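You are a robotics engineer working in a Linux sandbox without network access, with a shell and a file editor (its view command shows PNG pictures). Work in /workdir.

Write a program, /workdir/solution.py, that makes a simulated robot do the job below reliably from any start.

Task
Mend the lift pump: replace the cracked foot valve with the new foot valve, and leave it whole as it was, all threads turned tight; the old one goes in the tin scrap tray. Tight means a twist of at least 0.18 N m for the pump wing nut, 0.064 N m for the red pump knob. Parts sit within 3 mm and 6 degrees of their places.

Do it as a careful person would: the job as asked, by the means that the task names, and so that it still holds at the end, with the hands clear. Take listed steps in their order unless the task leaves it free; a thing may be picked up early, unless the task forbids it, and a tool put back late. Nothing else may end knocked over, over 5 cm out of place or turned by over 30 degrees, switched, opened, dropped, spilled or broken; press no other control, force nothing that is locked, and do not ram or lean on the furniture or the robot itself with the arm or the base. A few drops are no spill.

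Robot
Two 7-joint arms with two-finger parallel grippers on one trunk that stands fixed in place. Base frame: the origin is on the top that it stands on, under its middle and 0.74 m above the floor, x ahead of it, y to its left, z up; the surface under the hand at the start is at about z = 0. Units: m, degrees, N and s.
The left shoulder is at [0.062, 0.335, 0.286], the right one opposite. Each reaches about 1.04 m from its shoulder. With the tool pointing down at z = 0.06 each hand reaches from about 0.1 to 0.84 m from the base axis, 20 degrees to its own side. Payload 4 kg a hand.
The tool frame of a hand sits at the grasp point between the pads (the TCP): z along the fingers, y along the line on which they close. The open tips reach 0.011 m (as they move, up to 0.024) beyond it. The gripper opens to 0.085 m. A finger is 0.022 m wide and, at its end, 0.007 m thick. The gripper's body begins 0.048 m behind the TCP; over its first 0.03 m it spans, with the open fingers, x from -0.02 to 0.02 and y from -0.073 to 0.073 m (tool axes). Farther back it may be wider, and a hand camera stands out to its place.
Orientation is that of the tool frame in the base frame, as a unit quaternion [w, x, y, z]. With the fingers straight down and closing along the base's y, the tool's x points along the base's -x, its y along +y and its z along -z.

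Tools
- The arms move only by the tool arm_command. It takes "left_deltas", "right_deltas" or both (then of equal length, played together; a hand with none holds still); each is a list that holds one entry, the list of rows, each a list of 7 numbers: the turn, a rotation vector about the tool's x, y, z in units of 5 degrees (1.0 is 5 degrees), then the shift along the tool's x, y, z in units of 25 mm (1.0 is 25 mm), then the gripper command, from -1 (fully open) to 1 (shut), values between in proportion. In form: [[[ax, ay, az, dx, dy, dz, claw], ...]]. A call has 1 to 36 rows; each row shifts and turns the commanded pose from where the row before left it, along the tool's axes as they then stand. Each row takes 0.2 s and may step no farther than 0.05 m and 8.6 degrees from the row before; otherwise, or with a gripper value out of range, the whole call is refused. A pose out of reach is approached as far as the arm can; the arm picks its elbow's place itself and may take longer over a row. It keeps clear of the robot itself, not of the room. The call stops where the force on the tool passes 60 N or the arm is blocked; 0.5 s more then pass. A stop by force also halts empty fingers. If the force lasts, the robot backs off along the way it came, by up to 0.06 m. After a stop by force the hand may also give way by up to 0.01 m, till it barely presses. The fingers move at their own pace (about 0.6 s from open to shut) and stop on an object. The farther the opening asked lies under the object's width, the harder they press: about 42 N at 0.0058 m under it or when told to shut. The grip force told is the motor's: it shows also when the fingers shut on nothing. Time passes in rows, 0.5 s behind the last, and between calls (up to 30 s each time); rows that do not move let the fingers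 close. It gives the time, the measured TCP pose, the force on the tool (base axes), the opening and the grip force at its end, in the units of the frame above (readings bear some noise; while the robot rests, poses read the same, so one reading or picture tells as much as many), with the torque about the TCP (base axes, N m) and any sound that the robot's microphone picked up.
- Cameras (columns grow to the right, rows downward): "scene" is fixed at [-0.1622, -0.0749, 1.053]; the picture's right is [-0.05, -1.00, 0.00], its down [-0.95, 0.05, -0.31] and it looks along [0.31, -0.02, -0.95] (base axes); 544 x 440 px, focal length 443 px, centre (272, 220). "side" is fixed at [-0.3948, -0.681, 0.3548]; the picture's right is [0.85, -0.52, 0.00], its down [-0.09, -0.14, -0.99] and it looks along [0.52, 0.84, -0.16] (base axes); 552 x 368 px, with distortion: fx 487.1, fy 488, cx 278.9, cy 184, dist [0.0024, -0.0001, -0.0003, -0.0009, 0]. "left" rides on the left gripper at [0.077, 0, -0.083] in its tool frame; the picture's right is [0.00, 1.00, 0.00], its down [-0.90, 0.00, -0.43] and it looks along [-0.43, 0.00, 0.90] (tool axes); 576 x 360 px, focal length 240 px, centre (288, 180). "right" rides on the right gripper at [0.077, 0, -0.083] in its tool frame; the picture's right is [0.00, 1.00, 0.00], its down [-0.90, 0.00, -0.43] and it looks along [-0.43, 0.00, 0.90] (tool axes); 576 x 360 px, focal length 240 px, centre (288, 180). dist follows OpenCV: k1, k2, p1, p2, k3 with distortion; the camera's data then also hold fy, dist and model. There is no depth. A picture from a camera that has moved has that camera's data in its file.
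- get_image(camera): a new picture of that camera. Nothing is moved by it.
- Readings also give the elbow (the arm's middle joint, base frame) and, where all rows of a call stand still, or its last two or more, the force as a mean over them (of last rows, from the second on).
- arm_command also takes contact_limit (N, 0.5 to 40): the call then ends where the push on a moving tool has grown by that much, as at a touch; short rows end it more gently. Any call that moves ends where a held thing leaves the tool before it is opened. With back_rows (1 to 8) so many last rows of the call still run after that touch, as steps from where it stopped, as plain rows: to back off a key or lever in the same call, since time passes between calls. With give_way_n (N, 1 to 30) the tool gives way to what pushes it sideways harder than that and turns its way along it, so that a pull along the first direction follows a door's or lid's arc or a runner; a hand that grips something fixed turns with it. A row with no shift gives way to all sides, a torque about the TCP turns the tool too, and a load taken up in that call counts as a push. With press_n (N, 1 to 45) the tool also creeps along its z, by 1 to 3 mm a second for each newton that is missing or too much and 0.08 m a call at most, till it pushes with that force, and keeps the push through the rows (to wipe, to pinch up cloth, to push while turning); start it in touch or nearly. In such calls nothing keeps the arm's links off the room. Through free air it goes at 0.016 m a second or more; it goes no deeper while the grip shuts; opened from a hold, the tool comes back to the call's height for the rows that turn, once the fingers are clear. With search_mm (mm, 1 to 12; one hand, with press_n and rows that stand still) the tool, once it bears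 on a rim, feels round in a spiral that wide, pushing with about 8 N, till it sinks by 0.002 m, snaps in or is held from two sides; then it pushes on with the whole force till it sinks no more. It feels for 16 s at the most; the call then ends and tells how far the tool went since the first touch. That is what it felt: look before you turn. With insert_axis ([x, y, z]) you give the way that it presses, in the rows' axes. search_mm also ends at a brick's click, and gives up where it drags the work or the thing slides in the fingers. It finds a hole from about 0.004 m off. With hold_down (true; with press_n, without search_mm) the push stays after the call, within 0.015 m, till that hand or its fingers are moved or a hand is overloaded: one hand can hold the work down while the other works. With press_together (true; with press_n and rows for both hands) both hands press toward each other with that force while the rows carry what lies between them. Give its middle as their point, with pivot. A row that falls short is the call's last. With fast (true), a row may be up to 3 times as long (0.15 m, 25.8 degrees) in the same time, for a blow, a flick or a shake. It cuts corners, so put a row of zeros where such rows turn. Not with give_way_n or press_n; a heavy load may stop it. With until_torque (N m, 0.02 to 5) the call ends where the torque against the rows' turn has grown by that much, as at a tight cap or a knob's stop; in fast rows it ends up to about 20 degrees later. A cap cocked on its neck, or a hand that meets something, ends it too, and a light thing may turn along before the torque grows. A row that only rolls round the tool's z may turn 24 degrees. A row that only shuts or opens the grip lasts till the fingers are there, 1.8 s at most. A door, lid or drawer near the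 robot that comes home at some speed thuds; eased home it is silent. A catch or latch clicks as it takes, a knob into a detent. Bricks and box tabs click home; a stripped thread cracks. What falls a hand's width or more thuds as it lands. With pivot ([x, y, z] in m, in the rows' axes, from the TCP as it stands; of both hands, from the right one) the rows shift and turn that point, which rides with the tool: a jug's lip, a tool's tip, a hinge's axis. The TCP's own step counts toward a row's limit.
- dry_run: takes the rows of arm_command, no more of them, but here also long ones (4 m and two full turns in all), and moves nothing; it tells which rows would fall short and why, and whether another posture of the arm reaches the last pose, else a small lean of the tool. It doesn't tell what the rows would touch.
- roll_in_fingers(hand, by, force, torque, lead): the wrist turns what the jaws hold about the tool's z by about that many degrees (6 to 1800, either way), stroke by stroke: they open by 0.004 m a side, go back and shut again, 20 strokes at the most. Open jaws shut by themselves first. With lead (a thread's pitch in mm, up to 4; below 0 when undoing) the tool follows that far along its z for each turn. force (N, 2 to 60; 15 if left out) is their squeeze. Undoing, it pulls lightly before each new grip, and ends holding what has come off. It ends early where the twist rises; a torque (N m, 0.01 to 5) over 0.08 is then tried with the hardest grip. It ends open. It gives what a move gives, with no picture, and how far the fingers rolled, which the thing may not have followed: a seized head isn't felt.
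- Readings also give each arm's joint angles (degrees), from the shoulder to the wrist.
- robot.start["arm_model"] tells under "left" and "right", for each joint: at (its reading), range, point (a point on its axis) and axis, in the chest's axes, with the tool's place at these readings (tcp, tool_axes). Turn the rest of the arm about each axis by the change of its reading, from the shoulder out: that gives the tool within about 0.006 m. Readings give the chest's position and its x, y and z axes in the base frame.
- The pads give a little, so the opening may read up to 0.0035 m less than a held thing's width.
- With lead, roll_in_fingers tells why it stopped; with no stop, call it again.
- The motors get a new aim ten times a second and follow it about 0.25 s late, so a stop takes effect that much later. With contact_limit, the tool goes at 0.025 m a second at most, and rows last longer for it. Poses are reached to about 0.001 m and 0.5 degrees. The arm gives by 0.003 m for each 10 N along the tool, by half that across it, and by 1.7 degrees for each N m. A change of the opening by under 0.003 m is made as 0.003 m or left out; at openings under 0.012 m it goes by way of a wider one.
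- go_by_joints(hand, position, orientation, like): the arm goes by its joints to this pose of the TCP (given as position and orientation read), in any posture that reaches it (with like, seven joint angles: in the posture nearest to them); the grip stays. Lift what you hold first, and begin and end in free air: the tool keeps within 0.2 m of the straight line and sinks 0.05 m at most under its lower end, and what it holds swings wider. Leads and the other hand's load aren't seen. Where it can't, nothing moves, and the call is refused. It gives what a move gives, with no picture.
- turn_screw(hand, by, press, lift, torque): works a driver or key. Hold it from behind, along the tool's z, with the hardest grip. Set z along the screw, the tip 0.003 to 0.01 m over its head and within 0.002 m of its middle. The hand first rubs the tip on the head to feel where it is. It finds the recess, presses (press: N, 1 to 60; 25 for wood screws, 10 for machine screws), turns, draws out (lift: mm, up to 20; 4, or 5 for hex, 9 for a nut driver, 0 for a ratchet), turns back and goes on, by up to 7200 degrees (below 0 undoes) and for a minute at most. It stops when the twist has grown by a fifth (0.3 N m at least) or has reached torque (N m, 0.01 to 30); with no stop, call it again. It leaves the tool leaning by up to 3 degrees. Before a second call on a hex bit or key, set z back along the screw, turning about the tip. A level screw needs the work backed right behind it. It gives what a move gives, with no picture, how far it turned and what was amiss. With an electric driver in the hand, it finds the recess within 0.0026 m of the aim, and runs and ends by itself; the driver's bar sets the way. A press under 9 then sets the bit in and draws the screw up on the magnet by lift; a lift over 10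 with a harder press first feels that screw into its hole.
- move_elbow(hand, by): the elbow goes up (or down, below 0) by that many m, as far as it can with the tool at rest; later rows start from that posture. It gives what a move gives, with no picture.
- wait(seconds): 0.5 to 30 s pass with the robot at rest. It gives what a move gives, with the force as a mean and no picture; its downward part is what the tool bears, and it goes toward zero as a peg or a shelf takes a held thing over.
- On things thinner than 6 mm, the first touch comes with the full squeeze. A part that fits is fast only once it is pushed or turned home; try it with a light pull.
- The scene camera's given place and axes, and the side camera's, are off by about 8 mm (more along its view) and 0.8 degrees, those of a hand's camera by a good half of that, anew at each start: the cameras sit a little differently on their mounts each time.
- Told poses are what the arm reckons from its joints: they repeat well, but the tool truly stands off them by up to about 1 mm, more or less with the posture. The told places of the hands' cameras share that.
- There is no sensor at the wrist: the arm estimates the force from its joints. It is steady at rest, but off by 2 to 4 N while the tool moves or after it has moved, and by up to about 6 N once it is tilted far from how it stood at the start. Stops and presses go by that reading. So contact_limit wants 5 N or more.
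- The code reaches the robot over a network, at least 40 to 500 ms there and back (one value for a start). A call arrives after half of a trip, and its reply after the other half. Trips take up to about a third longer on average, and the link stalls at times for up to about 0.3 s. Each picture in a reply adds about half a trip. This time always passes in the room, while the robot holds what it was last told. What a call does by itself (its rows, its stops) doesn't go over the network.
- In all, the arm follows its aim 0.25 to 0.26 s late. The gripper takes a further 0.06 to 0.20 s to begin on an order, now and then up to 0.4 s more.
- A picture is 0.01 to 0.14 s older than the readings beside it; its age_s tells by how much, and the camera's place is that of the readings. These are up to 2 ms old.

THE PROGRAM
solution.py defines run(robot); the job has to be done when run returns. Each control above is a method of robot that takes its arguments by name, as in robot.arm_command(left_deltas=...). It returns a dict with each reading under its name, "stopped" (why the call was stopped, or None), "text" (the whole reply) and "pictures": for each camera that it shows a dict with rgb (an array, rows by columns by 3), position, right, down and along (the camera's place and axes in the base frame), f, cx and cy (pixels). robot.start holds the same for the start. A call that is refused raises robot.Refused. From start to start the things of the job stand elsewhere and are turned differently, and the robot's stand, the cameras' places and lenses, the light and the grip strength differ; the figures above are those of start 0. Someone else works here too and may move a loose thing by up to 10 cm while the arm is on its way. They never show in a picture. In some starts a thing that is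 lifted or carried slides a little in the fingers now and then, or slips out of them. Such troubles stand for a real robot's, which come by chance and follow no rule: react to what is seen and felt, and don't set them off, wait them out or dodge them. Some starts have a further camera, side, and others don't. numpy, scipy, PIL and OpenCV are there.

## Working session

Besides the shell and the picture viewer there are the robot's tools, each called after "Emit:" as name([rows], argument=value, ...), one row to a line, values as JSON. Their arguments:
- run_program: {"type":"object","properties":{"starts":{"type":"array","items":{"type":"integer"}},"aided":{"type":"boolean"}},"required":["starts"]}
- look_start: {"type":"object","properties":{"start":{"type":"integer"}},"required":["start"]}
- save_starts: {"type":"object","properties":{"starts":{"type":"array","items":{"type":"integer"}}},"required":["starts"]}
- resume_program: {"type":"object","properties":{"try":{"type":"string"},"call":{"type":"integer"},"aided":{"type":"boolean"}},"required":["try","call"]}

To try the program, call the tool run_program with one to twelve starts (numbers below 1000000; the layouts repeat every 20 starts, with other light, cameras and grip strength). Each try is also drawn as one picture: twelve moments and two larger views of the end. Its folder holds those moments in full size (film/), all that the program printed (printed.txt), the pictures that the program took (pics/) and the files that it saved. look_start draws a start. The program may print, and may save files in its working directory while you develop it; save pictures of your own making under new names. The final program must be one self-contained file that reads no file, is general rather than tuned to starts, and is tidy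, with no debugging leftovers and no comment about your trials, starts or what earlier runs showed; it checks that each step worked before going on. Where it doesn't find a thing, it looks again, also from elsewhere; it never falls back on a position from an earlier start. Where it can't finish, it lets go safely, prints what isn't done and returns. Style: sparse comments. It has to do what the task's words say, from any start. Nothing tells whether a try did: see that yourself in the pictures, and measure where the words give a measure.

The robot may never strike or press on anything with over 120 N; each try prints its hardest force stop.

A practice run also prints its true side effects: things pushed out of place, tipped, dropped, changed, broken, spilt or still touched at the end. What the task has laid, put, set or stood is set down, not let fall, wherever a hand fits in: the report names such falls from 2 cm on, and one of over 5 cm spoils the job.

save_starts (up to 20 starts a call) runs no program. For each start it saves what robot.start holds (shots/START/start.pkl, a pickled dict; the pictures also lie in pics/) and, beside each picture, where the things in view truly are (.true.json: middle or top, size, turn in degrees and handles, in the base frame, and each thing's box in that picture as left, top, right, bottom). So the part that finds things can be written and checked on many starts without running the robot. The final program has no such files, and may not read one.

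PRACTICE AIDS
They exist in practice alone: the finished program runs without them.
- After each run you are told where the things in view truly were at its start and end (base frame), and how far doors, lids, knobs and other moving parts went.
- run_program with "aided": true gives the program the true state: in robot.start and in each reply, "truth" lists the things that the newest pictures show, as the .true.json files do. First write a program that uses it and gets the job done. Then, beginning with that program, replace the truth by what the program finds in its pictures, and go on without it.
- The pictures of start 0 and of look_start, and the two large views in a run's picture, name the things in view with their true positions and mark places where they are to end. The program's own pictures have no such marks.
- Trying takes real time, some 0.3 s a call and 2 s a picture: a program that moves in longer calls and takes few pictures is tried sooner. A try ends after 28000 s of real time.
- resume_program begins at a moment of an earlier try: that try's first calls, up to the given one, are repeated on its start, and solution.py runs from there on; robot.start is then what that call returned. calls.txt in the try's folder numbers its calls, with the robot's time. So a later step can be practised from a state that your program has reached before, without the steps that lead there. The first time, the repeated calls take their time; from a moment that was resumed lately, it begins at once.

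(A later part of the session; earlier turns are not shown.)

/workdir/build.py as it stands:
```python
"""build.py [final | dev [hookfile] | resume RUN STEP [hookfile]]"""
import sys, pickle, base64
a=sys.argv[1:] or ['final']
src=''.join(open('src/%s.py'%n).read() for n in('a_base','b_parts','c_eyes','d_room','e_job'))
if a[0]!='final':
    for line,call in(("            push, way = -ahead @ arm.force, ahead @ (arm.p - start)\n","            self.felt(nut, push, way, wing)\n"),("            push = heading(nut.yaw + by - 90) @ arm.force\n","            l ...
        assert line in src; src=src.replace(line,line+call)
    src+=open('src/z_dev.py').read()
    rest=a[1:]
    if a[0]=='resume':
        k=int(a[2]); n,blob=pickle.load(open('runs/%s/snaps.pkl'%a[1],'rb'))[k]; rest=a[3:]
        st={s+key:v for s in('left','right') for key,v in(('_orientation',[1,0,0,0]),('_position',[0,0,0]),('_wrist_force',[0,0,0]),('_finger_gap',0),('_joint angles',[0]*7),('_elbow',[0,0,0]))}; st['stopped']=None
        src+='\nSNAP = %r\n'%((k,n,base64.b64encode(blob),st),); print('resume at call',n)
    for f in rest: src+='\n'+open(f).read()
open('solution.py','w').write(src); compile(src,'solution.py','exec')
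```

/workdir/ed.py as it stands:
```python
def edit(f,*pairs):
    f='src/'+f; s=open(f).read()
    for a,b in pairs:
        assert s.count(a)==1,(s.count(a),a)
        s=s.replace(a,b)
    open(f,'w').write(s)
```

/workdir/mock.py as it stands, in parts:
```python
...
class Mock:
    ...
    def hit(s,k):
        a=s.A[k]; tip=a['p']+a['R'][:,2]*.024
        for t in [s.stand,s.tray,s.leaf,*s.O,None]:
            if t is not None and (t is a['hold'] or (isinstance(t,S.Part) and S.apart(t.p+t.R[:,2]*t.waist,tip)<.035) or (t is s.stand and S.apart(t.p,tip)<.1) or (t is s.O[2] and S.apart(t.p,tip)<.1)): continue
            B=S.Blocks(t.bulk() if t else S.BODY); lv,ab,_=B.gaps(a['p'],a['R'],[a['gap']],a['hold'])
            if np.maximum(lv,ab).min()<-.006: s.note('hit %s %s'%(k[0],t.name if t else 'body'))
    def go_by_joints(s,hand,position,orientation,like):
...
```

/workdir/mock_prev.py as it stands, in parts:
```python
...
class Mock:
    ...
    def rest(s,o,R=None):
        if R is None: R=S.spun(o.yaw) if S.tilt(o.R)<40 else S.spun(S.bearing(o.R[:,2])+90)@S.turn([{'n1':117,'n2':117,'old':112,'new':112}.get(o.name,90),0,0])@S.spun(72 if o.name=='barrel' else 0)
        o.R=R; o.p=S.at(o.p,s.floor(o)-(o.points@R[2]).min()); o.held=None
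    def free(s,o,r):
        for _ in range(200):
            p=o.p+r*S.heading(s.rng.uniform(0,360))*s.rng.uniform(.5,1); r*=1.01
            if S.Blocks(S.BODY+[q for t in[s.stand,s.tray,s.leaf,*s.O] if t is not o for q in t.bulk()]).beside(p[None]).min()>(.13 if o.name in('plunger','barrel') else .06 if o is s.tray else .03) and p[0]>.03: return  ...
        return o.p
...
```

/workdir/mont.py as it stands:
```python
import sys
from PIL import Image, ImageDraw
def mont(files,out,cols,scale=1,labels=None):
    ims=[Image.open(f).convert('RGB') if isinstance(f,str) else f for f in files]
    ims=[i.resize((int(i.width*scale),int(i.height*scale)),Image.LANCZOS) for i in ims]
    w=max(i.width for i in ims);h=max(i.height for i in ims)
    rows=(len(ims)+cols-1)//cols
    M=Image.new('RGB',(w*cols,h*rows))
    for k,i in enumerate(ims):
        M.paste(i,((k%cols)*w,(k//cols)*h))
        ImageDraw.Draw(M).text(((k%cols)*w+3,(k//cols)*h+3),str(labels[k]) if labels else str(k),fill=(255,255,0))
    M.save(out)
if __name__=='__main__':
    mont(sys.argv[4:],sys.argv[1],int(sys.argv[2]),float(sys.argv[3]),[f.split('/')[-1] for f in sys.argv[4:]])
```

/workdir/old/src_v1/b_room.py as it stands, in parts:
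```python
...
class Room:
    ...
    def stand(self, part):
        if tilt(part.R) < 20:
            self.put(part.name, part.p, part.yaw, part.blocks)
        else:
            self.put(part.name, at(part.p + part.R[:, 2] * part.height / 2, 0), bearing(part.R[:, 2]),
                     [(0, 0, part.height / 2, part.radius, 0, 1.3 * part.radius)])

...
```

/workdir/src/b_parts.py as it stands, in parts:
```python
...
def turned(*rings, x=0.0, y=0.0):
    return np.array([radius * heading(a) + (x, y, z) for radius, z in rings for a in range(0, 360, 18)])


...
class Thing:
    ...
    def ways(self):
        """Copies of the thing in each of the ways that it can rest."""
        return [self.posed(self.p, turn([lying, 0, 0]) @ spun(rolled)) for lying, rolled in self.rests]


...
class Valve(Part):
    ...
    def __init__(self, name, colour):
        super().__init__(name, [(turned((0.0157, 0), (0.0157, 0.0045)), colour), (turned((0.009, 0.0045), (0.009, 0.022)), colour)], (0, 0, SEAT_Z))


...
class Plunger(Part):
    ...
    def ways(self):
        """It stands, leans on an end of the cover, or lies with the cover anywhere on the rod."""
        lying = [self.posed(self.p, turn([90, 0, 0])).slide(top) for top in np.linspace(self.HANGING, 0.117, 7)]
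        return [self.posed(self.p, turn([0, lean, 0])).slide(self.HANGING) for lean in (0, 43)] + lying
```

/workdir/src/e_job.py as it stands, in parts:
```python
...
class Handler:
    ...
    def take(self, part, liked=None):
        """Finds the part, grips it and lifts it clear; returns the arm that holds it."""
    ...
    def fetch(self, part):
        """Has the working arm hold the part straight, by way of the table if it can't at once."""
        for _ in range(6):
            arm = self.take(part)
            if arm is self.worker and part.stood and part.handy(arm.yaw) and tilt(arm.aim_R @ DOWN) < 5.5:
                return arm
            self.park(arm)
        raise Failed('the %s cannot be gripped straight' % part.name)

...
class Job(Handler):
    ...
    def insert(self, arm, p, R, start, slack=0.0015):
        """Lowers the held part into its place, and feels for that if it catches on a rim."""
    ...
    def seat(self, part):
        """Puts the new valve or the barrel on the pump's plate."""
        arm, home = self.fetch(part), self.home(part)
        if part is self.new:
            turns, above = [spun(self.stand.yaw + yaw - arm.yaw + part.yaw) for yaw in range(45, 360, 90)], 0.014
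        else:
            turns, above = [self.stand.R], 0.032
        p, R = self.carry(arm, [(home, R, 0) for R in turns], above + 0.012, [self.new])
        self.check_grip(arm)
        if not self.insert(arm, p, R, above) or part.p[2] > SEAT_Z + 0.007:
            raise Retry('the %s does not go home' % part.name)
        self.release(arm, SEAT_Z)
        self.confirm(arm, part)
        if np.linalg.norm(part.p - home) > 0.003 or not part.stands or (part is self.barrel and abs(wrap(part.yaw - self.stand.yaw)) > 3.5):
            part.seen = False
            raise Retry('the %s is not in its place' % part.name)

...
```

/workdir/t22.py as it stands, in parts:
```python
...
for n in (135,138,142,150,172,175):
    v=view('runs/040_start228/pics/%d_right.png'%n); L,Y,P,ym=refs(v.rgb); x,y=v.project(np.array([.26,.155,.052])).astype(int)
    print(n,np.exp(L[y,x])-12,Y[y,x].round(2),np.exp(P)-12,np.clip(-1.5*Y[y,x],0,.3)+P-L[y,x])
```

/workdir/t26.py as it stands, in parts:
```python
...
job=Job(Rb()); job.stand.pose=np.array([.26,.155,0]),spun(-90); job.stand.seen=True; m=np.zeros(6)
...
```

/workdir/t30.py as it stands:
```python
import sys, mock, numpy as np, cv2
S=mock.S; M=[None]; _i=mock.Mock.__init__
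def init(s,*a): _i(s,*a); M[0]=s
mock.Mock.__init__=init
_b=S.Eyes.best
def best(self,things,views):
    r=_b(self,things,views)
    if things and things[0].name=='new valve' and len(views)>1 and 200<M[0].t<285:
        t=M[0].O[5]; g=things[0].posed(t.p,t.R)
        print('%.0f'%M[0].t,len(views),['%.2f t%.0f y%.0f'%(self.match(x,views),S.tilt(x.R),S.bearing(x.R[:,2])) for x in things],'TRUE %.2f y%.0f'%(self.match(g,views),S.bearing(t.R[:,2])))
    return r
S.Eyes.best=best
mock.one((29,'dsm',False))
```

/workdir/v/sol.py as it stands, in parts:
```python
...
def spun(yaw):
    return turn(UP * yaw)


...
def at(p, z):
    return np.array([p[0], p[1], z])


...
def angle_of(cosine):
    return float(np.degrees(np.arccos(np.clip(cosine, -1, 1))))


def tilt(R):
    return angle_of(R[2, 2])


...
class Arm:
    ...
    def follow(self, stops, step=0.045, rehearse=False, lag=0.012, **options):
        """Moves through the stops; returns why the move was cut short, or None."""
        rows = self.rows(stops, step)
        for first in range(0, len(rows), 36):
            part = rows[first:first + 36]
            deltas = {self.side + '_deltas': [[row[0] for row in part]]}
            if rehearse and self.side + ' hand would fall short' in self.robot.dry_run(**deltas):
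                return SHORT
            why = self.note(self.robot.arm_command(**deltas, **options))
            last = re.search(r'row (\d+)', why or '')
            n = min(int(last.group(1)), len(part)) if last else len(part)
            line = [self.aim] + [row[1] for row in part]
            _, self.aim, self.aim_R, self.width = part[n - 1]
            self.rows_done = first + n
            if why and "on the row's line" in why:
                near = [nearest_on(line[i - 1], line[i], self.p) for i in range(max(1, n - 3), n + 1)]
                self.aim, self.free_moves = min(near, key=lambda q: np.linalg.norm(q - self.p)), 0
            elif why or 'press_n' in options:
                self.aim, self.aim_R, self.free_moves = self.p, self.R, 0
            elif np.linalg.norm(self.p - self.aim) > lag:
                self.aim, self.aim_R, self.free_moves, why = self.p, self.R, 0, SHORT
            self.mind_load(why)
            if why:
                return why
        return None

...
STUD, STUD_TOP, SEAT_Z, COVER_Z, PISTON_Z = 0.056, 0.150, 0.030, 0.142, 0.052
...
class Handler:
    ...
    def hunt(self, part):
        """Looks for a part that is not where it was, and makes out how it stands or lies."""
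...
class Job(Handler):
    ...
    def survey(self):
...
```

```bash
cd /workdir; export OMP_NUM_THREADS=1 OPENBLAS_NUM_THREADS=1; sed -i "s/,'TRUE %.2f y%.0f'%(self.match(g,views),S.bearing(t.R\[:,2\])))/,'TRUE %.2f y%.0f'%(self.match(g,views),S.bearing(t.R[:,2])),file=sys.stderr)/" t30.py; python3 t30.py 2>&1 | cut -c1-230
```

```text
216 3 ['0.44 t180 y80', '0.44 t180 y170', '0.55 t0 y0', '0.55 t0 y0', '0.53 t112 y8', '0.54 t112 y7'] TRUE 0.89 y136
216 3 ['0.44 t180 y132', '0.44 t180 y-138', '0.58 t112 y-111', '0.58 t112 y-117', '0.55 t0 y0', '0.55 t0 y0'] TRUE 0.89 y136
216 3 ['0.55 t0 y0', '0.55 t0 y0', '0.55 t0 y0'] TRUE 0.89 y136
216 3 ['0.61 t8 y-152'] TRUE 0.89 y136
232 3 ['0.44 t180 y169', '0.44 t180 y-101', '0.55 t0 y0', '0.55 t0 y0', '0.89 t112 y137', '0.89 t112 y137'] TRUE 0.89 y136
232 3 ['0.44 t180 y107', '0.44 t180 y-163', '0.58 t112 y-108', '0.58 t112 y-112', '0.55 t0 y0', '0.55 t0 y0'] TRUE 0.89 y136
232 3 ['0.89 t112 y137', '0.89 t112 y137', '0.55 t0 y0'] TRUE 0.89 y136
232 3 ['0.89 t112 y137'] TRUE 0.89 y136
262 3 ['0.47 t180 y109', '0.47 t180 y-161', '0.60 t112 y16', '0.63 t0 y0', '0.63 t0 y0', '0.60 t112 y16'] TRUE 1.00 y139
262 3 ['0.46 t180 y114', '0.46 t180 y-156', '0.66 t112 y-107', '0.66 t112 y-111', '0.62 t0 y0', '0.62 t0 y0'] TRUE 1.00 y139
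262 3 ['0.60 t112 y17', '0.62 t0 y0', '0.62 t0 y0'] TRUE 1.00 y139
262 3 ['0.68 t9 y112'] TRUE 1.00 y139
281 3 ['0.47 t180 y152', '0.47 t180 y-118', '0.60 t112 y16', '0.62 t0 y0', '0.62 t0 y0', '0.60 t112 y14'] TRUE 1.00 y139
281 3 ['0.47 t180 y87', '0.47 t180 y177', '0.66 t112 y-106', '0.66 t112 y-113', '0.62 t0 y0', '0.62 t0 y0'] TRUE 1.00 y139
281 3 ['0.60 t112 y16', '0.62 t0 y0', '0.62 t0 y0'] TRUE 1.00 y139
281 3 ['0.68 t9 y122'] TRUE 1.00 y139
29 ['n1', 'n2', 'plunger', 'barrel', 'new', 'n1 loose', 'n2 loose'] t496 p68 c296 g14 21s  ['moved n1[-0.    0.19  0.  ]', 'drop new 112'] the new valve slipped out | the new valve does not go home | the new valve does not go home
```

```bash
cd /workdir; export OMP_NUM_THREADS=1 OPENBLAS_NUM_THREADS=1; cat > t31.py <<'E'
import sys, mock, numpy as np, cv2, time
S=mock.S
def one(n):
    cv2.setNumThreads(1); m=mock.Mock(n); job=S.Job(m); job.survey(); out=[]
    for k,part in ((5,job.new),(0,job.nuts[0])):
        h=m.O[k]; h.undone=None
        for w in h.ways()+h.ways()[1:2]:
            h.p=S.at(m.stand.p,0); h.p=m.free(h,.12); m.rest(h,S.spun(m.rng.uniform(0,360))@w.R); part.p=h.p+[.02,0,.1]; t=time.time()
            try: job.hunt(part); e=np.linalg.norm(part.mark-h.mark); a=S.angle_of(part.R[:,2]@h.R[:,2])
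            except S.Failed: e=a=99
            out.append((part.name[:5],round(S.tilt(h.R)),e<.004 and a<20,time.time()-t))
            h.R=np.eye(3)
    return out
if __name__=='__main__':
    from multiprocessing import Pool
    with Pool(2) as P: R=sum(P.map(one,range(int(sys.argv[1])),1),[])
    for key in sorted({r[:2] for r in R}):
        a=np.array([r[2:] for r in R if r[:2]==key]); print(key,int(a[:,0].sum()),'/',len(a),'%.1fs'%a[:,1].mean())
E
time python3 t31.py 10
python3 - <<'E'
from ed import edit
edit('b_parts.py',("[(turned((0.0157, 0), (0.0157, 0.0045)), colour), (turned((0.009, 0.0045), (0.009, 0.022)), colour)]","[(turned((0.009, 0), (0.009, 0.022)), colour), (turned((0.0157, 0), (0.0157, 0.0045)), colour)]"))
E
python3 t31.py 10
```

```text
('first', 0) 10 / 10 1.5s
('first', 90) 19 / 20 1.5s
('first', 117) 10 / 10 1.8s
('new v', 0) 10 / 10 1.4s
('new v', 112) 20 / 20 1.4s
('new v', 180) 10 / 10 1.4s
('first', 0) 10 / 10 1.4s
('first', 90) 20 / 20 1.6s
('first', 117) 10 / 10 1.6s
('new v', 0) 10 / 10 1.4s
('new v', 112) 20 / 20 1.3s
('new v', 180) 10 / 10 1.4s
real	1m29.951s
user	2m51.411s
sys	0m4.505s
```

```bash
cd /workdir; export OMP_NUM_THREADS=1 OPENBLAS_NUM_THREADS=1
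python3 - <<'E'
from ed import edit
edit('e_job.py',("""        if not self.insert(arm, p, R, above) or part.p[2] > SEAT_Z + 0.007:
""","""        if not self.insert(arm, p, R, above) or part.p[2] > SEAT_Z + 0.007:
            part.stood = False
"""),("""        for _ in range(6):
            arm = self.take(part)
            if arm is self.worker""","""        for _ in range(10):
            arm = self.take(part)
            if arm is self.worker"""))
E
sed -i "s/if np.maximum(lv,ab).min()<-.006: s.note/if np.maximum(lv,ab).min()<-.006 and not(t is s.tray and a['hold'] is s.O[4]): s.note/" mock.py
python3 build.py final; time python3 mock.py "[21,29,45,*range(50,85)]" dsm 2>&1 | cut -c1-210
```

```text
29 OK t566 p60 c303 g13 16s  ['moved n1[-0.    0.19  0.  ]', 'drop new 112'] the new valve slipped out | 
21 OK t605 p68 c329 g14 18s  ['drop new 180', 'moved n1[0.01 0.18 0.  ]'] the new valve slipped out | 
50 ['n1', 'n2', 'plunger', 'barrel', 'n1 loose', 'n2 loose'] t328 p41 c168 g6 11s  ['moved barrel[-0.13  0.61  0.  ]'] Stopped, as the barrel is nowhere to be seen. 
45 OK t668 p70 c358 g15 20s ['rammed n1 t503'] ['moved plunger[-0.31  0.12  0.  ]', 'drop new 112'] the new valve slipped out | 
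51 OK t561 p56 c301 g14 15s  ['drop n1 89', 'moved n1[0.38 0.45 0.  ]'] the first wing nut slipped out | 
52 OK t500 p53 c273 g12 16s  ['drop plunger 0', 'moved n1[0.05 0.2  0.  ]'] the plunger slipped out | 
53 OK t580 p63 c311 g13 19s  ['drop plunger 89', 'moved n1[-0.09  0.11  0.  ]'] the plunger slipped out | 
54 OK t578 p59 c303 g12 20s  ['drop plunger 89', 'moved new[0.25 0.06 0.  ]'] the plunger slipped out | 
55 OK t501 p50 c272 g13 13s  ['drop n1 0'] the first wing nut slipped out | 
56 OK t670 p69 c356 g15 20s ['hit r barrel t393'] ['drop new 180', 'moved barrel[0.39 0.11 0.  ]'] the new valve slipped out | 
57 OK t591 p58 c301 g12 19s  ['drop barrel 89', 'moved n2[0.   0.18 0.  ]'] the barrel slipped out | 
58 OK t470 p49 c256 g11 14s  ['drop n2 0', 'moved n2[0.15 0.14 0.  ]'] the second wing nut slipped out | 
59 OK t450 p44 c238 g10 12s  ['moved n1[-0.03  0.2   0.  ]'] 
60 OK t445 p44 c236 g10 14s  ['moved n2[0.03 0.17 0.  ]'] 
61 OK t471 p44 c249 g11 14s  ['drop n1 0', 'moved leaflet[-0.09  0.3   0.  ]'] the first wing nut slipped out | 
63 OK t476 p47 c259 g12 14s  ['drop old 112'] the cracked valve slipped out | 
62 OK t617 p65 c334 g14 19s ['rammed n1 t429'] ['drop new 112', 'moved n1[0.05 0.15 0.  ]'] the new valve slipped out | the first wing nut does not take the thread | 
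64 OK t523 p51 c267 g11 17s  ['drop n1 89', 'moved n1[0.37 0.42 0.  ]'] the first wing nut slipped out | 
65 OK t649 p66 c336 g13 23s  ['drop barrel 180', 'moved n1[0.03 0.12 0.  ]'] the barrel slipped out | 
66 OK t641 p70 c342 g14 21s  ['drop new 180', 'moved n1[-0.07  0.11  0.  ]'] the new valve slipped out | 
67 OK t526 p56 c284 g12 18s  ['moved plunger[0.23 0.07 0.  ]', 'drop n2 117'] the second wing nut slipped out | 
68 OK t506 p51 c271 g12 15s  ['drop old 0', 'moved n2[0.15 0.09 0.  ]'] the cracked valve slipped out | 
70 OK t457 p45 c250 g11 16s  ['drop n1 0', 'moved scrap tray[-0.13 -0.14  0.  ]'] the first wing nut slipped out | 
69 OK t599 p66 c328 g14 24s  ['drop plunger 89', 'moved n1[0.03 0.17 0.  ]'] the plunger slipped out | the cover does not go home | 
71 OK t483 p46 c257 g12 14s ['hit r body t195'] ['drop old 112'] the cracked valve slipped out | 
72 OK t724 p76 c371 g14 25s  ['drop new 180', 'moved plunger[-0.22  0.18  0.  ]'] the new valve slipped out | 
73 OK t525 p52 c270 g11 15s  ['moved n2[0.15 0.02 0.  ]', 'drop new 0'] the new valve slipped out | 
74 OK t546 p57 c293 g12 14s ['rammed plunger t315'] ['drop new 0', 'moved n1[0.01 0.18 0.  ]'] the new valve slipped out | the cover does not go home | the plunger did not come up: the arm falls short | 
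75 OK t480 p47 c259 g12 12s  ['drop old 0'] the cracked valve slipped out | 
77 OK t476 p44 c249 g11 11s  ['drop n1 0', 'moved leaflet[-0.07  0.29  0.  ]'] the first wing nut slipped out | 
76 OK t532 p55 c284 g12 14s  ['drop new 0', 'moved n2[0.04 0.15 0.  ]'] the new valve slipped out | 
78 OK t509 p52 c268 g11 16s  ['drop n2 89', 'moved n1[-0.04  0.18  0.  ]'] the second wing nut slipped out | 
79 OK t602 p63 c317 g13 20s  ['drop n1 89', 'moved n2[-0.09  0.11  0.  ]'] the first wing nut slipped out | 
80 OK t428 p39 c226 g10 11s  ['moved leaflet[-0.09  0.45  0.  ]'] 
81 OK t620 p64 c326 g13 20s ['rammed plunger t390'] ['drop barrel 89', 'moved n1[0.07 0.16 0.  ]'] the barrel slipped out | the cover does not go home | the plunger did not come up: the arm falls short | 
82 OK t617 p59 c314 g12 22s ['hit r n2 t184'] ['drop barrel 89', 'moved plunger[-0.24  0.15  0.  ]'] the barrel slipped out | 
83 OK t598 p66 c332 g14 22s ['rammed plunger t325', 'rammed n2 t491'] ['drop plunger 89', 'moved n2[ 0.11 -0.11  0.  ]'] the plunger slipped out | the cover does not go home | the plunger did not come up: the a
84 OK t541 p58 c289 g12 19s  ['drop n1 117', 'moved n2[0.02 0.1  0.  ]'] the first wing nut slipped out | 
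real	5m25.119s
user	10m25.234s
sys	0m11.309s
```

```bash
cd /workdir/runs/040_start222; grep -n "wait" calls.txt | tr '\n' ';'; ls pics/*.png | sed 's/.*\///; s/_right.png//' | tr '\n' ' '; echo; awk '{if($4=="get_image")printf "%s@%s ",$1,$2}' calls.txt
```

```text
184:184 322.9 s wait;000_left.png 000 000_scene.png 000_side.png 007_scene.png 014 018 023 028 042 053 059 073 084 089 093 102 108 111 120 126 129 138 147 156 161 164 173 179 182 191 194 199 211 221 224 227 231 234 242 248 251 259 269 286 298 301 309 319 335 350 
5@12.4 11@21.6 14@25.9 18@33.3 21@44.4 31@76.9 40@90.5 45@96.3 55@127.0 64@140.7 69@146.8 72@151.9 80@164.1 85@170.9 88@175.9 96@187.5 101@193.8 104@198.6 112@212.5 119@228.9 127@241.7 132@247.9 135@251.3 143@262.8 148@269.2 151@274.2 159@285.6 162@289.8 167@295.4 178@313.0 187@325.9 190@329.2 193@333.6 196@338.2 199@342.6 207@355.5 212@361.5 215@363.8 223@374.4 232@385.2 247@435.5 258@450.3 261@454.4 269@465.3 278@475.9 293@526.9 307@545.4 
```

```bash
cd /workdir/runs/040_start222/pics; python3 - <<'E'
import sys; sys.path.insert(0,'/workdir')
from mont import mont
from PIL import Image
ns=[42,53,59,191,194,199,211,221,224,227,231,234,242,248,251,259]
mont([Image.open('%03d_right.png'%n).convert('RGB').crop((138,60,438,330)) for n in ns],'/workdir/v/a.png',6,0.85,ns)
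E
awk '$1>=160 && $1<=190' ../calls.txt | sed 's/ s / /; s/arm_command/A/; s/dry_run/d/; s/get_image/I/' | tr '\n' ';'
```

```text
160 286.8 A;161 289.5 A;162 289.8 I;163 290.8 A;164 292.7 A;165 294.0 A;166 295.1 A;167 295.4 I;168 295.9 d;169 299.8 A;170 302.2 A;171 303.3 A;172 303.5 d;173 305.9 A;174 308.3 A;175 309.4 A;176 309.7 d;177 312.8 A;178 313.0 I;179 314.1 A;180 316.9 A;181 318.2 A;182 319.6 A;183 320.7 A;184 322.9 wait;185 323.1 d;186 325.7 A;187 325.9 I;188 326.4 d;189 328.9 A;190 329.2 I;
```

View /workdir/v/a.png

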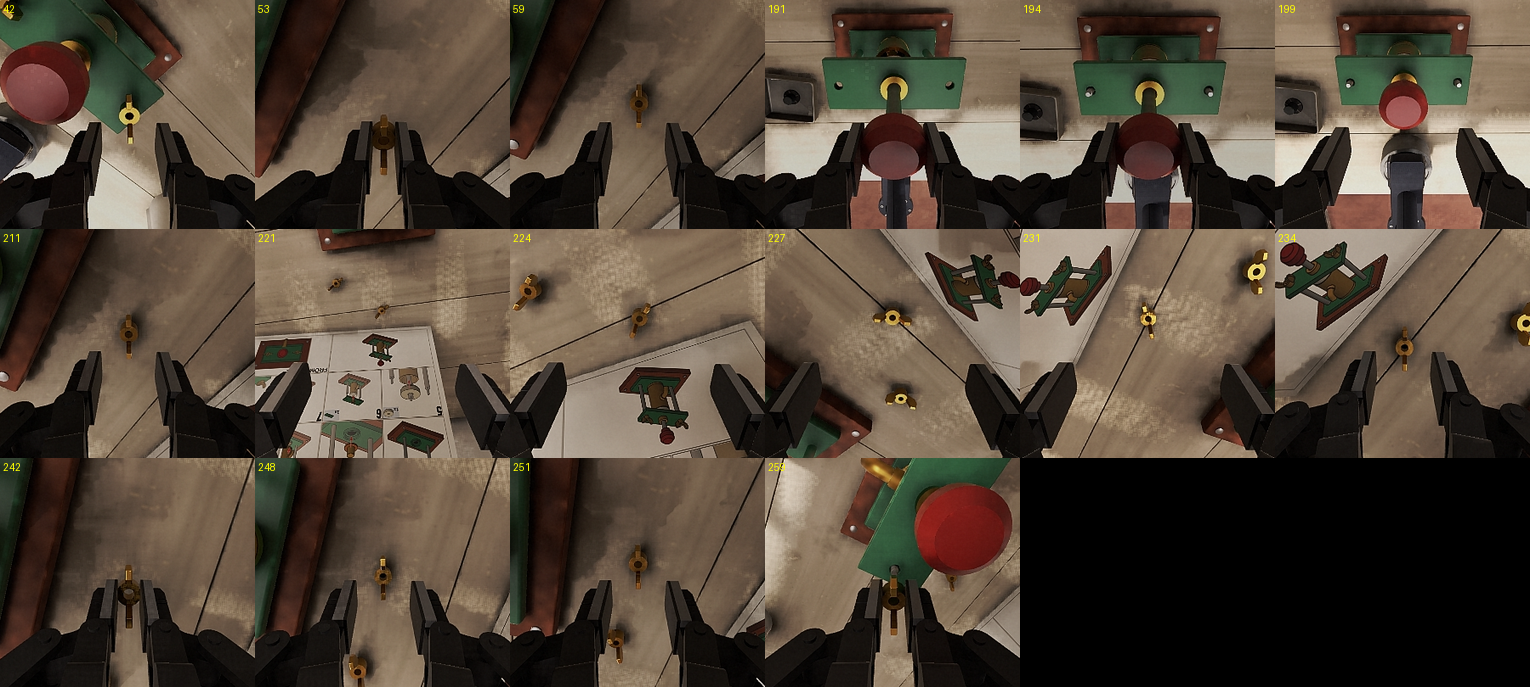

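```bash
cd /workdir; python3 build.py final; cp -r src old/src_041; cp solution.py old/final_041.py; grep -cE "truth|pickle|open\(" solution.py
```

```text
0
```

Emit:
run_program(starts=[228,230,231,232,233,234,235,236,237,238,239], aided=false)

```text
start 228: the program ran to its end; ended at 497 s after 298 calls; force stops 0; side effects: none; picture: runs/041_start228/film.png
truly, at the start (base frame, m): new foot valve middle [0.23, -0.228, 0.011], turned -1.0 degrees; pump barrel middle [0.24, 0.155, 0.075], turned -90.0 degrees; pump plunger middle [0.26, 0.155, 0.119], turned -90.0 degrees; pump cover middle [0.26, 0.155, 0.142], turned -90.0 degrees; pump wing nut middle [0.26, 0.211, 0.153], turned -90.0 degrees; pump wing nut middle [0.26, 0.099, 0.153], turned -90.0 degrees; red pump knob middle [0.26, 0.155, 0.195], turned -90.0 degrees; tin scrap tray top [0.271, 0.398, 0.004], turned -69.0 degrees; tin scrap tray middle [0.271, 0.398, 0.012], turned -69.0 degrees; leaflet middle [0.561, 0.188, 0.133], turned -84.0 degrees
truly, at the end (base frame, m): new foot valve middle [0.26, 0.154, 0.041], turned 34.0 degrees; pump barrel middle [0.241, 0.154, 0.075], turned -92.0 degrees; pump plunger middle [0.26, 0.153, 0.119], turned -92.0 degrees; pump cover middle [0.26, 0.154, 0.142], turned -90.0 degrees; pump wing nut middle [0.26, 0.211, 0.153], turned -74.0 degrees; pump wing nut middle [0.26, 0.099, 0.153], turned -86.0 degrees; red pump knob middle [0.26, 0.154, 0.195], turned -92.0 degrees; tin scrap tray top [0.271, 0.398, 0.004], turned -69.0 degrees
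The pump is mended.

start 230: the program ran to its end; ended at 466 s after 278 calls; force stops 0; side effects: none; picture: runs/041_start230/film.png
truly, at the start (base frame, m): new foot valve middle [0.328, -0.032, 0.011], turned 100.0 degrees; pump barrel middle [0.355, 0.11, 0.075], turned -180.0 degrees; pump plunger middle [0.355, 0.09, 0.119], turned -180.0 degrees; white rod guide middle [0.355, 0.09, 0.123], turned -180.0 degrees; pump cover middle [0.355, 0.09, 0.142], turned -180.0 degrees; pump wing nut middle [0.411, 0.09, 0.153], turned -180.0 degrees; pump wing nut middle [0.299, 0.09, 0.153], turned -180.0 degrees; red pump knob middle [0.355, 0.09, 0.195], turned -180.0 degrees; tin scrap tray top [0.563, 0.173, 0.004], turned -161.0 degrees; leaflet middle [0.409, -0.248, 0.133], turned -170.0 degrees; tin scrap tray middle [0.563, 0.173, 0.012], turned -161.0 degrees
truly, at the end (base frame, m): new foot valve middle [0.355, 0.09, 0.041], turned 108.0 degrees; pump barrel middle [0.354, 0.11, 0.075], turned 179.0 degrees; pump plunger middle [0.355, 0.09, 0.119], turned -180.0 degrees; white rod guide middle [0.355, 0.09, 0.123], turned 180.0 degrees; pump cover middle [0.355, 0.091, 0.142], turned -180.0 degrees; pump wing nut middle [0.411, 0.09, 0.153], turned -173.0 degrees; pump wing nut middle [0.299, 0.09, 0.153], turned -157.0 degrees; red pump knob middle [0.355, 0.09, 0.195], turned -180.0 degrees; cracked foot valve middle [0.57, 0.168, 0.015], turned 165.0 degrees; tin scrap tray top [0.563, 0.173, 0.004], turned -161.0 degrees; leaflet middle [0.409, -0.248, 0.133], turned -170.0 degrees
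The pump is mended.

start 231: the program ran to its end; ended at 488 s after 292 calls; force stops 0; side effects: none; picture: runs/041_start231/film.png
truly, at the start (base frame, m): new foot valve middle [0.166, -0.283, 0.011], turned 30.0 degrees; pump barrel middle [0.19, 0.005, 0.075], turned -90.0 degrees; pump plunger middle [0.21, 0.005, 0.119], turned -90.0 degrees; pump cover middle [0.21, 0.005, 0.142], turned -90.0 degrees; pump wing nut middle [0.21, 0.061, 0.153], turned -90.0 degrees; pump wing nut middle [0.21, -0.051, 0.153], turned -90.0 degrees; red pump knob middle [0.21, 0.005, 0.195], turned -90.0 degrees; tin scrap tray top [0.259, 0.219, 0.004], turned -95.0 degrees; leaflet middle [0.5, -0.018, 0.133], turned -102.0 degrees; tin scrap tray middle [0.259, 0.219, 0.012], turned -95.0 degrees
truly, at the end (base frame, m): new foot valve middle [0.211, 0.005, 0.041], turned 92.0 degrees; pump barrel middle [0.191, 0.005, 0.075], turned -92.0 degrees; pump plunger middle [0.211, 0.005, 0.119], turned -94.0 degrees; white rod guide middle [0.21, 0.004, 0.123], turned -90.0 degrees; pump cover middle [0.21, 0.004, 0.142], turned -90.0 degrees; pump wing nut middle [0.21, 0.061, 0.153], turned -84.0 degrees; pump wing nut middle [0.21, -0.051, 0.153], turned -79.0 degrees; red pump knob middle [0.211, 0.005, 0.195], turned -94.0 degrees; cracked foot valve middle [0.262, 0.224, 0.015], turned -105.0 degrees; tin scrap tray top [0.259, 0.219, 0.004], turned -95.0 degrees
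The pump is mended.

start 232: the program ran to its end; ended at 517 s after 291 calls; force stops 0; side effects: none; picture: runs/041_start232/film.png
truly, at the start (base frame, m): new foot valve middle [0.275, -0.266, 0.011], turned -162.0 degrees; pump barrel middle [0.19, 0.005, 0.075], turned -90.0 degrees; pump plunger middle [0.21, 0.005, 0.119], turned -90.0 degrees; pump cover middle [0.21, 0.005, 0.142], turned -90.0 degrees; pump wing nut middle [0.21, 0.061, 0.153], turned -90.0 degrees; pump wing nut middle [0.21, -0.051, 0.153], turned -90.0 degrees; red pump knob middle [0.21, 0.005, 0.195], turned -90.0 degrees; tin scrap tray top [0.164, 0.176, 0.004], turned -77.0 degrees; leaflet middle [0.572, -0.075, 0.133], turned -96.0 degrees; tin scrap tray middle [0.164, 0.176, 0.012], turned -77.0 degrees
truly, at the end (base frame, m): new foot valve middle [0.21, 0.004, 0.041], turned -1.0 degrees; pump barrel middle [0.191, 0.005, 0.075], turned -91.0 degrees; pump plunger middle [0.21, 0.005, 0.119], turned -90.0 degrees; white rod guide middle [0.21, 0.005, 0.123], turned -90.0 degrees; pump cover middle [0.21, 0.005, 0.142], turned -90.0 degrees; pump wing nut middle [0.21, 0.061, 0.153], turned -104.0 degrees; pump wing nut middle [0.21, -0.051, 0.153], turned -71.0 degrees; red pump knob middle [0.21, 0.005, 0.195], turned -90.0 degrees; cracked foot valve middle [0.173, 0.184, 0.015], turned -164.0 degrees; tin scrap tray top [0.164, 0.176, 0.004], turned -77.0 degrees; leaflet middle [0.572, -0.075, 0.133], turned -96.0 degrees
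The pump is mended.

start 233: the program ran to its end; ended at 533 s after 310 calls; force stops 0; side effects: none; picture: runs/041_start233/film.png
truly, at the start (base frame, m): new foot valve middle [0.243, -0.303, 0.011], turned 83.0 degrees; pump barrel middle [0.19, 0.055, 0.075], turned -90.0 degrees; pump plunger middle [0.21, 0.055, 0.119], turned -90.0 degrees; pump cover middle [0.21, 0.055, 0.142], turned -90.0 degrees; pump wing nut middle [0.21, 0.111, 0.153], turned -90.0 degrees; pump wing nut middle [0.21, -0.001, 0.153], turned -90.0 degrees; red pump knob middle [0.21, 0.055, 0.195], turned -90.0 degrees; tin scrap tray top [0.255, 0.273, 0.004], turned -98.0 degrees; leaflet middle [0.512, -0.072, 0.133], turned -84.0 degrees; tin scrap tray middle [0.255, 0.273, 0.012], turned -98.0 degrees
truly, at the end (base frame, m): new foot valve middle [0.211, 0.054, 0.041], turned 109.0 degrees; pump barrel middle [0.19, 0.053, 0.075], turned -90.0 degrees; pump plunger middle [0.21, 0.055, 0.119], turned -90.0 degrees; white rod guide middle [0.21, 0.054, 0.123], turned -90.0 degrees; pump cover middle [0.21, 0.054, 0.142], turned -90.0 degrees; pump wing nut middle [0.21, 0.111, 0.153], turned -84.0 degrees; pump wing nut middle [0.21, -0.001, 0.153], turned -52.0 degrees; red pump knob middle [0.21, 0.055, 0.195], turned -90.0 degrees; cracked foot valve middle [0.256, 0.276, 0.015], turned -105.0 degrees; tin scrap tray top [0.255, 0.273, 0.004], turned -98.0 degrees; leaflet middle [0.512, -0.072, 0.133], turned -84.0 degrees
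The pump is mended.

start 234: the program ran to its end; ended at 517 s after 291 calls; force stops 0; side effects: none; picture: runs/041_start234/film.png
truly, at the start (base frame, m): new foot valve middle [0.2, -0.189, 0.011], turned -24.0 degrees; pump barrel middle [0.14, 0.005, 0.075], turned -90.0 degrees; pump plunger middle [0.16, 0.005, 0.119], turned -90.0 degrees; pump cover middle [0.16, 0.005, 0.142], turned -90.0 degrees; pump wing nut middle [0.16, 0.061, 0.153], turned -90.0 degrees; pump wing nut middle [0.16, -0.051, 0.153], turned -90.0 degrees; red pump knob middle [0.16, 0.005, 0.195], turned -90.0 degrees; tin scrap tray top [0.171, 0.187, 0.004], turned 14.0 degrees; leaflet middle [0.563, -0.067, 0.133], turned -87.0 degrees; tin scrap tray middle [0.171, 0.187, 0.012], turned 14.0 degrees
truly, at the end (base frame, m): new foot valve middle [0.159, 0.004, 0.041], turned 0.0 degrees; pump barrel middle [0.141, 0.004, 0.075], turned -91.0 degrees; pump plunger middle [0.161, 0.005, 0.119], turned -90.0 degrees; white rod guide middle [0.16, 0.005, 0.123], turned -90.0 degrees; pump cover middle [0.16, 0.005, 0.142], turned -90.0 degrees; pump wing nut middle [0.16, 0.061, 0.153], turned -87.0 degrees; pump wing nut middle [0.16, -0.051, 0.153], turned -71.0 degrees; red pump knob middle [0.161, 0.005, 0.195], turned -90.0 degrees; cracked foot valve middle [0.171, 0.189, 0.015], turned -105.0 degrees; tin scrap tray top [0.171, 0.187, 0.004], turned 14.0 degrees; leaflet middle [0.563, -0.067, 0.133], turned -87.0 degrees
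The pump is mended.

start 235: the program ran to its end; ended at 612 s after 333 calls; force stops 0; side effects: none; picture: runs/041_start235/film.png
truly, at the start (base frame, m): new foot valve middle [0.095, -0.236, 0.011], turned -130.0 degrees; pump barrel middle [0.24, 0.105, 0.075], turned -90.0 degrees; pump plunger middle [0.26, 0.105, 0.119], turned -90.0 degrees; white rod guide middle [0.26, 0.105, 0.123], turned -90.0 degrees; pump cover middle [0.26, 0.105, 0.142], turned -90.0 degrees; pump wing nut middle [0.26, 0.161, 0.153], turned -90.0 degrees; pump wing nut middle [0.26, 0.049, 0.153], turned -90.0 degrees; red pump knob middle [0.26, 0.105, 0.195], turned -90.0 degrees; tin scrap tray top [0.295, 0.34, 0.004], turned -121.0 degrees; leaflet middle [0.554, 0.13, 0.133], turned -96.0 degrees; tin scrap tray middle [0.295, 0.34, 0.012], turned -121.0 degrees
truly, at the end (base frame, m): new foot valve middle [0.261, 0.104, 0.041], turned -61.0 degrees; pump barrel middle [0.241, 0.106, 0.075], turned -91.0 degrees; pump plunger middle [0.26, 0.106, 0.119], turned -90.0 degrees; white rod guide middle [0.26, 0.105, 0.123], turned -90.0 degrees; pump cover middle [0.261, 0.105, 0.142], turned -90.0 degrees; pump wing nut middle [0.26, 0.161, 0.153], turned -87.0 degrees; pump wing nut middle [0.26, 0.049, 0.153], turned -103.0 degrees; red pump knob middle [0.26, 0.106, 0.195], turned -90.0 degrees; cracked foot valve middle [0.303, 0.343, 0.015], turned -90.0 degrees; tin scrap tray top [0.295, 0.34, 0.004], turned -121.0 degrees
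Trying again: the first wing nut does not take the thread
The pump is mended.

start 236: the program ran to its end; ended at 529 s after 313 calls; force stops 0; side effects: none; picture: runs/041_start236/film.png
truly, at the start (base frame, m): new foot valve middle [0.156, -0.254, 0.011], turned 106.0 degrees; pump barrel middle [0.24, 0.105, 0.075], turned -90.0 degrees; pump plunger middle [0.26, 0.105, 0.119], turned -90.0 degrees; white rod guide middle [0.26, 0.105, 0.123], turned -90.0 degrees; pump cover middle [0.26, 0.105, 0.142], turned -90.0 degrees; pump wing nut middle [0.26, 0.161, 0.153], turned -90.0 degrees; pump wing nut middle [0.26, 0.049, 0.153], turned -90.0 degrees; red pump knob middle [0.26, 0.105, 0.195], turned -90.0 degrees; tin scrap tray top [0.325, 0.286, 0.004], turned -80.0 degrees; leaflet middle [0.574, 0.063, 0.133], turned -97.0 degrees; tin scrap tray middle [0.325, 0.286, 0.012], turned -80.0 degrees
truly, at the end (base frame, m): new foot valve middle [0.261, 0.104, 0.041], turned 144.0 degrees; pump barrel middle [0.239, 0.104, 0.075], turned -91.0 degrees; pump plunger middle [0.259, 0.105, 0.119], turned -90.0 degrees; white rod guide middle [0.259, 0.105, 0.123], turned -90.0 degrees; pump cover middle [0.259, 0.105, 0.142], turned -90.0 degrees; pump wing nut middle [0.26, 0.161, 0.153], turned -73.0 degrees; pump wing nut middle [0.26, 0.049, 0.153], turned -71.0 degrees; red pump knob middle [0.259, 0.105, 0.195], turned -90.0 degrees; cracked foot valve middle [0.323, 0.289, 0.015], turned -105.0 degrees; tin scrap tray top [0.325, 0.286, 0.004], turned -80.0 degrees
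The pump is mended.

start 237: the program ran to its end; ended at 520 s after 276 calls; force stops 0; side effects: none; picture: runs/041_start237/film.png
truly, at the start (base frame, m): new foot valve middle [0.344, -0.344, 0.011], turned 49.0 degrees; pump barrel middle [0.19, 0.105, 0.075], turned -90.0 degrees; pump plunger middle [0.21, 0.105, 0.119], turned -90.0 degrees; white rod guide middle [0.21, 0.105, 0.123], turned -90.0 degrees; pump cover middle [0.21, 0.105, 0.142], turned -90.0 degrees; pump wing nut middle [0.21, 0.161, 0.153], turned -90.0 degrees; pump wing nut middle [0.21, 0.049, 0.153], turned -90.0 degrees; red pump knob middle [0.21, 0.105, 0.195], turned -90.0 degrees; tin scrap tray top [0.227, 0.334, 0.004], turned -73.0 degrees; leaflet middle [0.586, 0.13, 0.133], turned -97.0 degrees; tin scrap tray middle [0.227, 0.334, 0.012], turned -73.0 degrees
truly, at the end (base frame, m): new foot valve middle [0.21, 0.104, 0.041], turned 94.0 degrees; pump barrel middle [0.19, 0.105, 0.075], turned -91.0 degrees; pump plunger middle [0.21, 0.105, 0.119], turned -91.0 degrees; white rod guide middle [0.209, 0.104, 0.123], turned -90.0 degrees; pump cover middle [0.209, 0.104, 0.142], turned -90.0 degrees; pump wing nut middle [0.21, 0.161, 0.153], turned -93.0 degrees; pump wing nut middle [0.21, 0.049, 0.153], turned -98.0 degrees; red pump knob middle [0.21, 0.105, 0.195], turned -91.0 degrees; cracked foot valve middle [0.232, 0.339, 0.015], turned -150.0 degrees; tin scrap tray top [0.227, 0.334, 0.004], turned -73.0 degrees
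The pump is mended.

start 238: the program ran to its end; ended at 505 s after 298 calls; force stops 0; side effects: none; picture: runs/041_start238/film.png
truly, at the start (base frame, m): new foot valve middle [0.277, -0.169, 0.011], turned -117.0 degrees; pump barrel middle [0.19, 0.055, 0.075], turned -90.0 degrees; pump plunger middle [0.21, 0.055, 0.119], turned -90.0 degrees; white rod guide middle [0.21, 0.055, 0.123], turned -90.0 degrees; pump cover middle [0.21, 0.055, 0.142], turned -90.0 degrees; pump wing nut middle [0.21, 0.111, 0.153], turned -90.0 degrees; pump wing nut middle [0.21, -0.001, 0.153], turned -90.0 degrees; red pump knob middle [0.21, 0.055, 0.195], turned -90.0 degrees; tin scrap tray top [0.253, 0.253, 0.004], turned -104.0 degrees; leaflet middle [0.541, 0.071, 0.133], turned -102.0 degrees; tin scrap tray middle [0.253, 0.253, 0.012], turned -104.0 degrees
truly, at the end (base frame, m): new foot valve middle [0.21, 0.054, 0.041], turned -76.0 degrees; pump barrel middle [0.19, 0.055, 0.075], turned -92.0 degrees; pump plunger middle [0.21, 0.055, 0.119], turned -90.0 degrees; white rod guide middle [0.21, 0.054, 0.123], turned -90.0 degrees; pump cover middle [0.21, 0.054, 0.142], turned -90.0 degrees; pump wing nut middle [0.21, 0.111, 0.153], turned -90.0 degrees; pump wing nut middle [0.21, -0.001, 0.153], turned -101.0 degrees; red pump knob middle [0.21, 0.055, 0.195], turned -90.0 degrees; cracked foot valve middle [0.256, 0.257, 0.015], turned -105.0 degrees; tin scrap tray top [0.253, 0.253, 0.004], turned -104.0 degrees
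Trying again: the plunger slipped out
The pump is mended.

start 239: the program ran to its end; ended at 713 s after 389 calls; force stops 0; side effects: none; picture: runs/041_start239/film.png
truly, at the start (base frame, m): new foot valve middle [0.37, -0.152, 0.011], turned -3.0 degrees; pump barrel middle [0.24, 0.105, 0.075], turned -90.0 degrees; pump plunger middle [0.26, 0.105, 0.119], turned -90.0 degrees; white rod guide middle [0.26, 0.105, 0.123], turned -90.0 degrees; pump cover middle [0.26, 0.105, 0.142], turned -90.0 degrees; pump wing nut middle [0.26, 0.161, 0.153], turned -90.0 degrees; pump wing nut middle [0.26, 0.049, 0.153], turned -90.0 degrees; red pump knob middle [0.26, 0.105, 0.195], turned -90.0 degrees; tin scrap tray top [0.353, 0.287, 0.004], turned -62.0 degrees; tin scrap tray middle [0.353, 0.287, 0.012], turned -62.0 degrees; leaflet middle [0.615, 0.088, 0.133], turned -89.0 degrees
truly, at the end (base frame, m): new foot valve middle [0.261, 0.105, 0.041], turned 29.0 degrees; pump barrel middle [0.241, 0.105, 0.075], turned -91.0 degrees; pump plunger middle [0.26, 0.105, 0.119], turned -90.0 degrees; white rod guide middle [0.26, 0.104, 0.123], turned -90.0 degrees; pump cover middle [0.26, 0.104, 0.142], turned -90.0 degrees; pump wing nut middle [0.26, 0.161, 0.153], turned 96.0 degrees; pump wing nut middle [0.26, 0.049, 0.153], turned -65.0 degrees; red pump knob middle [0.26, 0.105, 0.195], turned -90.0 degrees; cracked foot valve middle [0.361, 0.283, 0.015], turned -90.0 degrees; tin scrap tray top [0.353, 0.287, 0.004], turned -62.0 degrees
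Trying again: the barrel slipped out
Trying again: the fingers missed the second wing nut
The pump is mended.
```

View /workdir/runs/041_start228/film.png

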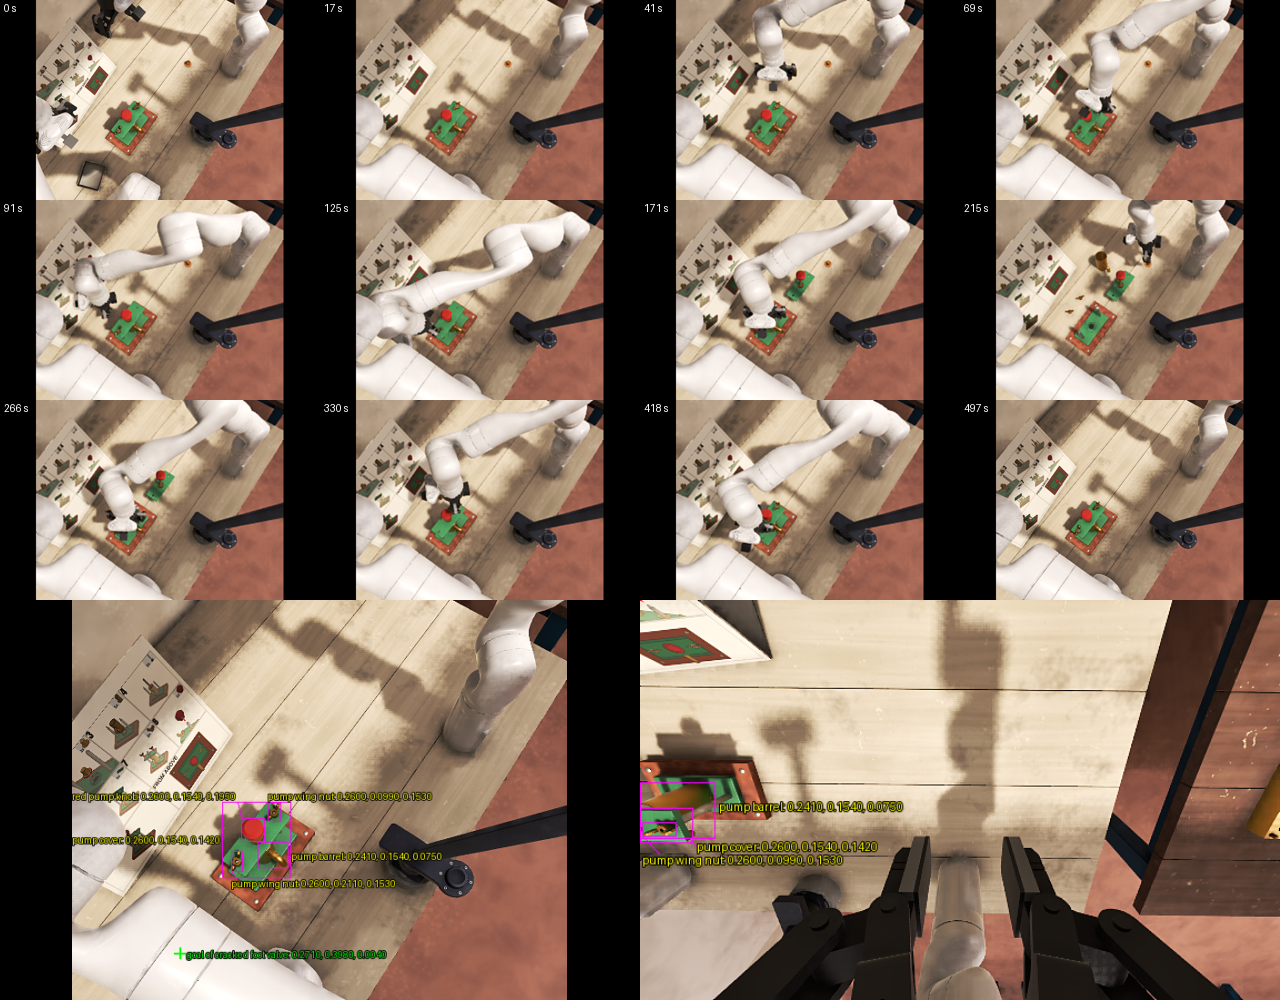

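```bash
cd /workdir; cat > seq.py <<'E'
"""seq.py RUN from to [crop]: montage of the pictures taken between two call numbers"""
import sys,glob
from PIL import Image
from mont import mont
run,a,b=sys.argv[1],int(sys.argv[2]),int(sys.argv[3])
calls=[l.split() for l in open('runs/%s/calls.txt'%run)]
gi=[(int(c[0]),c[1]) for c in calls if c[3]=='get_image']
fs=[f for f in sorted(glob.glob('runs/%s/pics/*.png'%run)) if '/000_' not in f]
assert len(fs)==len(gi),(len(fs),len(gi))
sel=[(f,'%d %ss'%g) for f,g in zip(fs,gi) if a<=g[0]<=b]
crop=eval(sys.argv[4]) if len(sys.argv)>4 else None
ims=[Image.open(f).convert('RGB') for f,_ in sel]
if crop: ims=[i.crop(crop) for i in ims]
w=ims[0].width; k=float(sys.argv[5]) if len(sys.argv)>5 else .66
mont(ims,'v/a.png',int(1540/(w*k)),k,[l for _,l in sel])
print(' '.join('%s%s'%(c[0],{'arm_command':'A','dry_run':'d','get_image':'I'}.get(c[3],c[3]))+('(%.1f)'%(float(c[1])-float(p[1])) if c[3]=='arm_command' else '') for p,c in zip(calls,calls[1:]) if a<=int(c[0])<=b))
E
grep -c . runs/041_start235/calls.txt; python3 seq.py 041_start235 170 260 "(168,90,408,330)" 1.05
```

```text
333
170A(1.2) 171I 172d 173A(4.8) 174I 175A(1.2) 176A(2.9) 177A(1.9) 178A(1.1) 179A(1.2) 180d 181A(3.1) 182I 183A(1.3) 184A(2.8) 185I 186A(1.2) 187A(1.9) 188A(1.2) 189A(1.3) 190I 191d 192A(3.8) 193A(2.5) 194A(1.0) 195d 196A(2.5) 197A(2.5) 198A(1.0) 199d 200A(2.8) 201I 202A(1.2) 203A(2.9) 204A(1.4) 205A(1.0) 206A(1.2) 207d 208A(3.8) 209I 210A(1.2) 211A(1.6) 212A(2.6) 213A(1.1) 214A(1.0) 215A(2.7) 216I 217A(1.4) 218A(1.6) 219A(2.6) 220A(1.1) 221A(1.0) 222A(2.6) 223A(1.2) 224d 225A(3.8) 226I 227A(1.2) 228A(2.4) 229A(1.4) 230A(1.2) 231I 232d 233A(1.5) 234I 235A(1.2) 236A(2.8) 237A(1.3) 238A(1.0) 239A(1.2) 240d 241A(3.6) 242I 243A(1.2) 244A(1.5) 245A(10.1) 246A(2.6) 247A(1.0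) 248A(1.0) 249A(1.2) 250A(1.2) 251A(1.0) 252I 253A(2.4) 254A(1.1) 255A(1.4) 256A(14.2) 257A(14.1) 258A(7.5) 259A(1.2) 260A(1.2)
```

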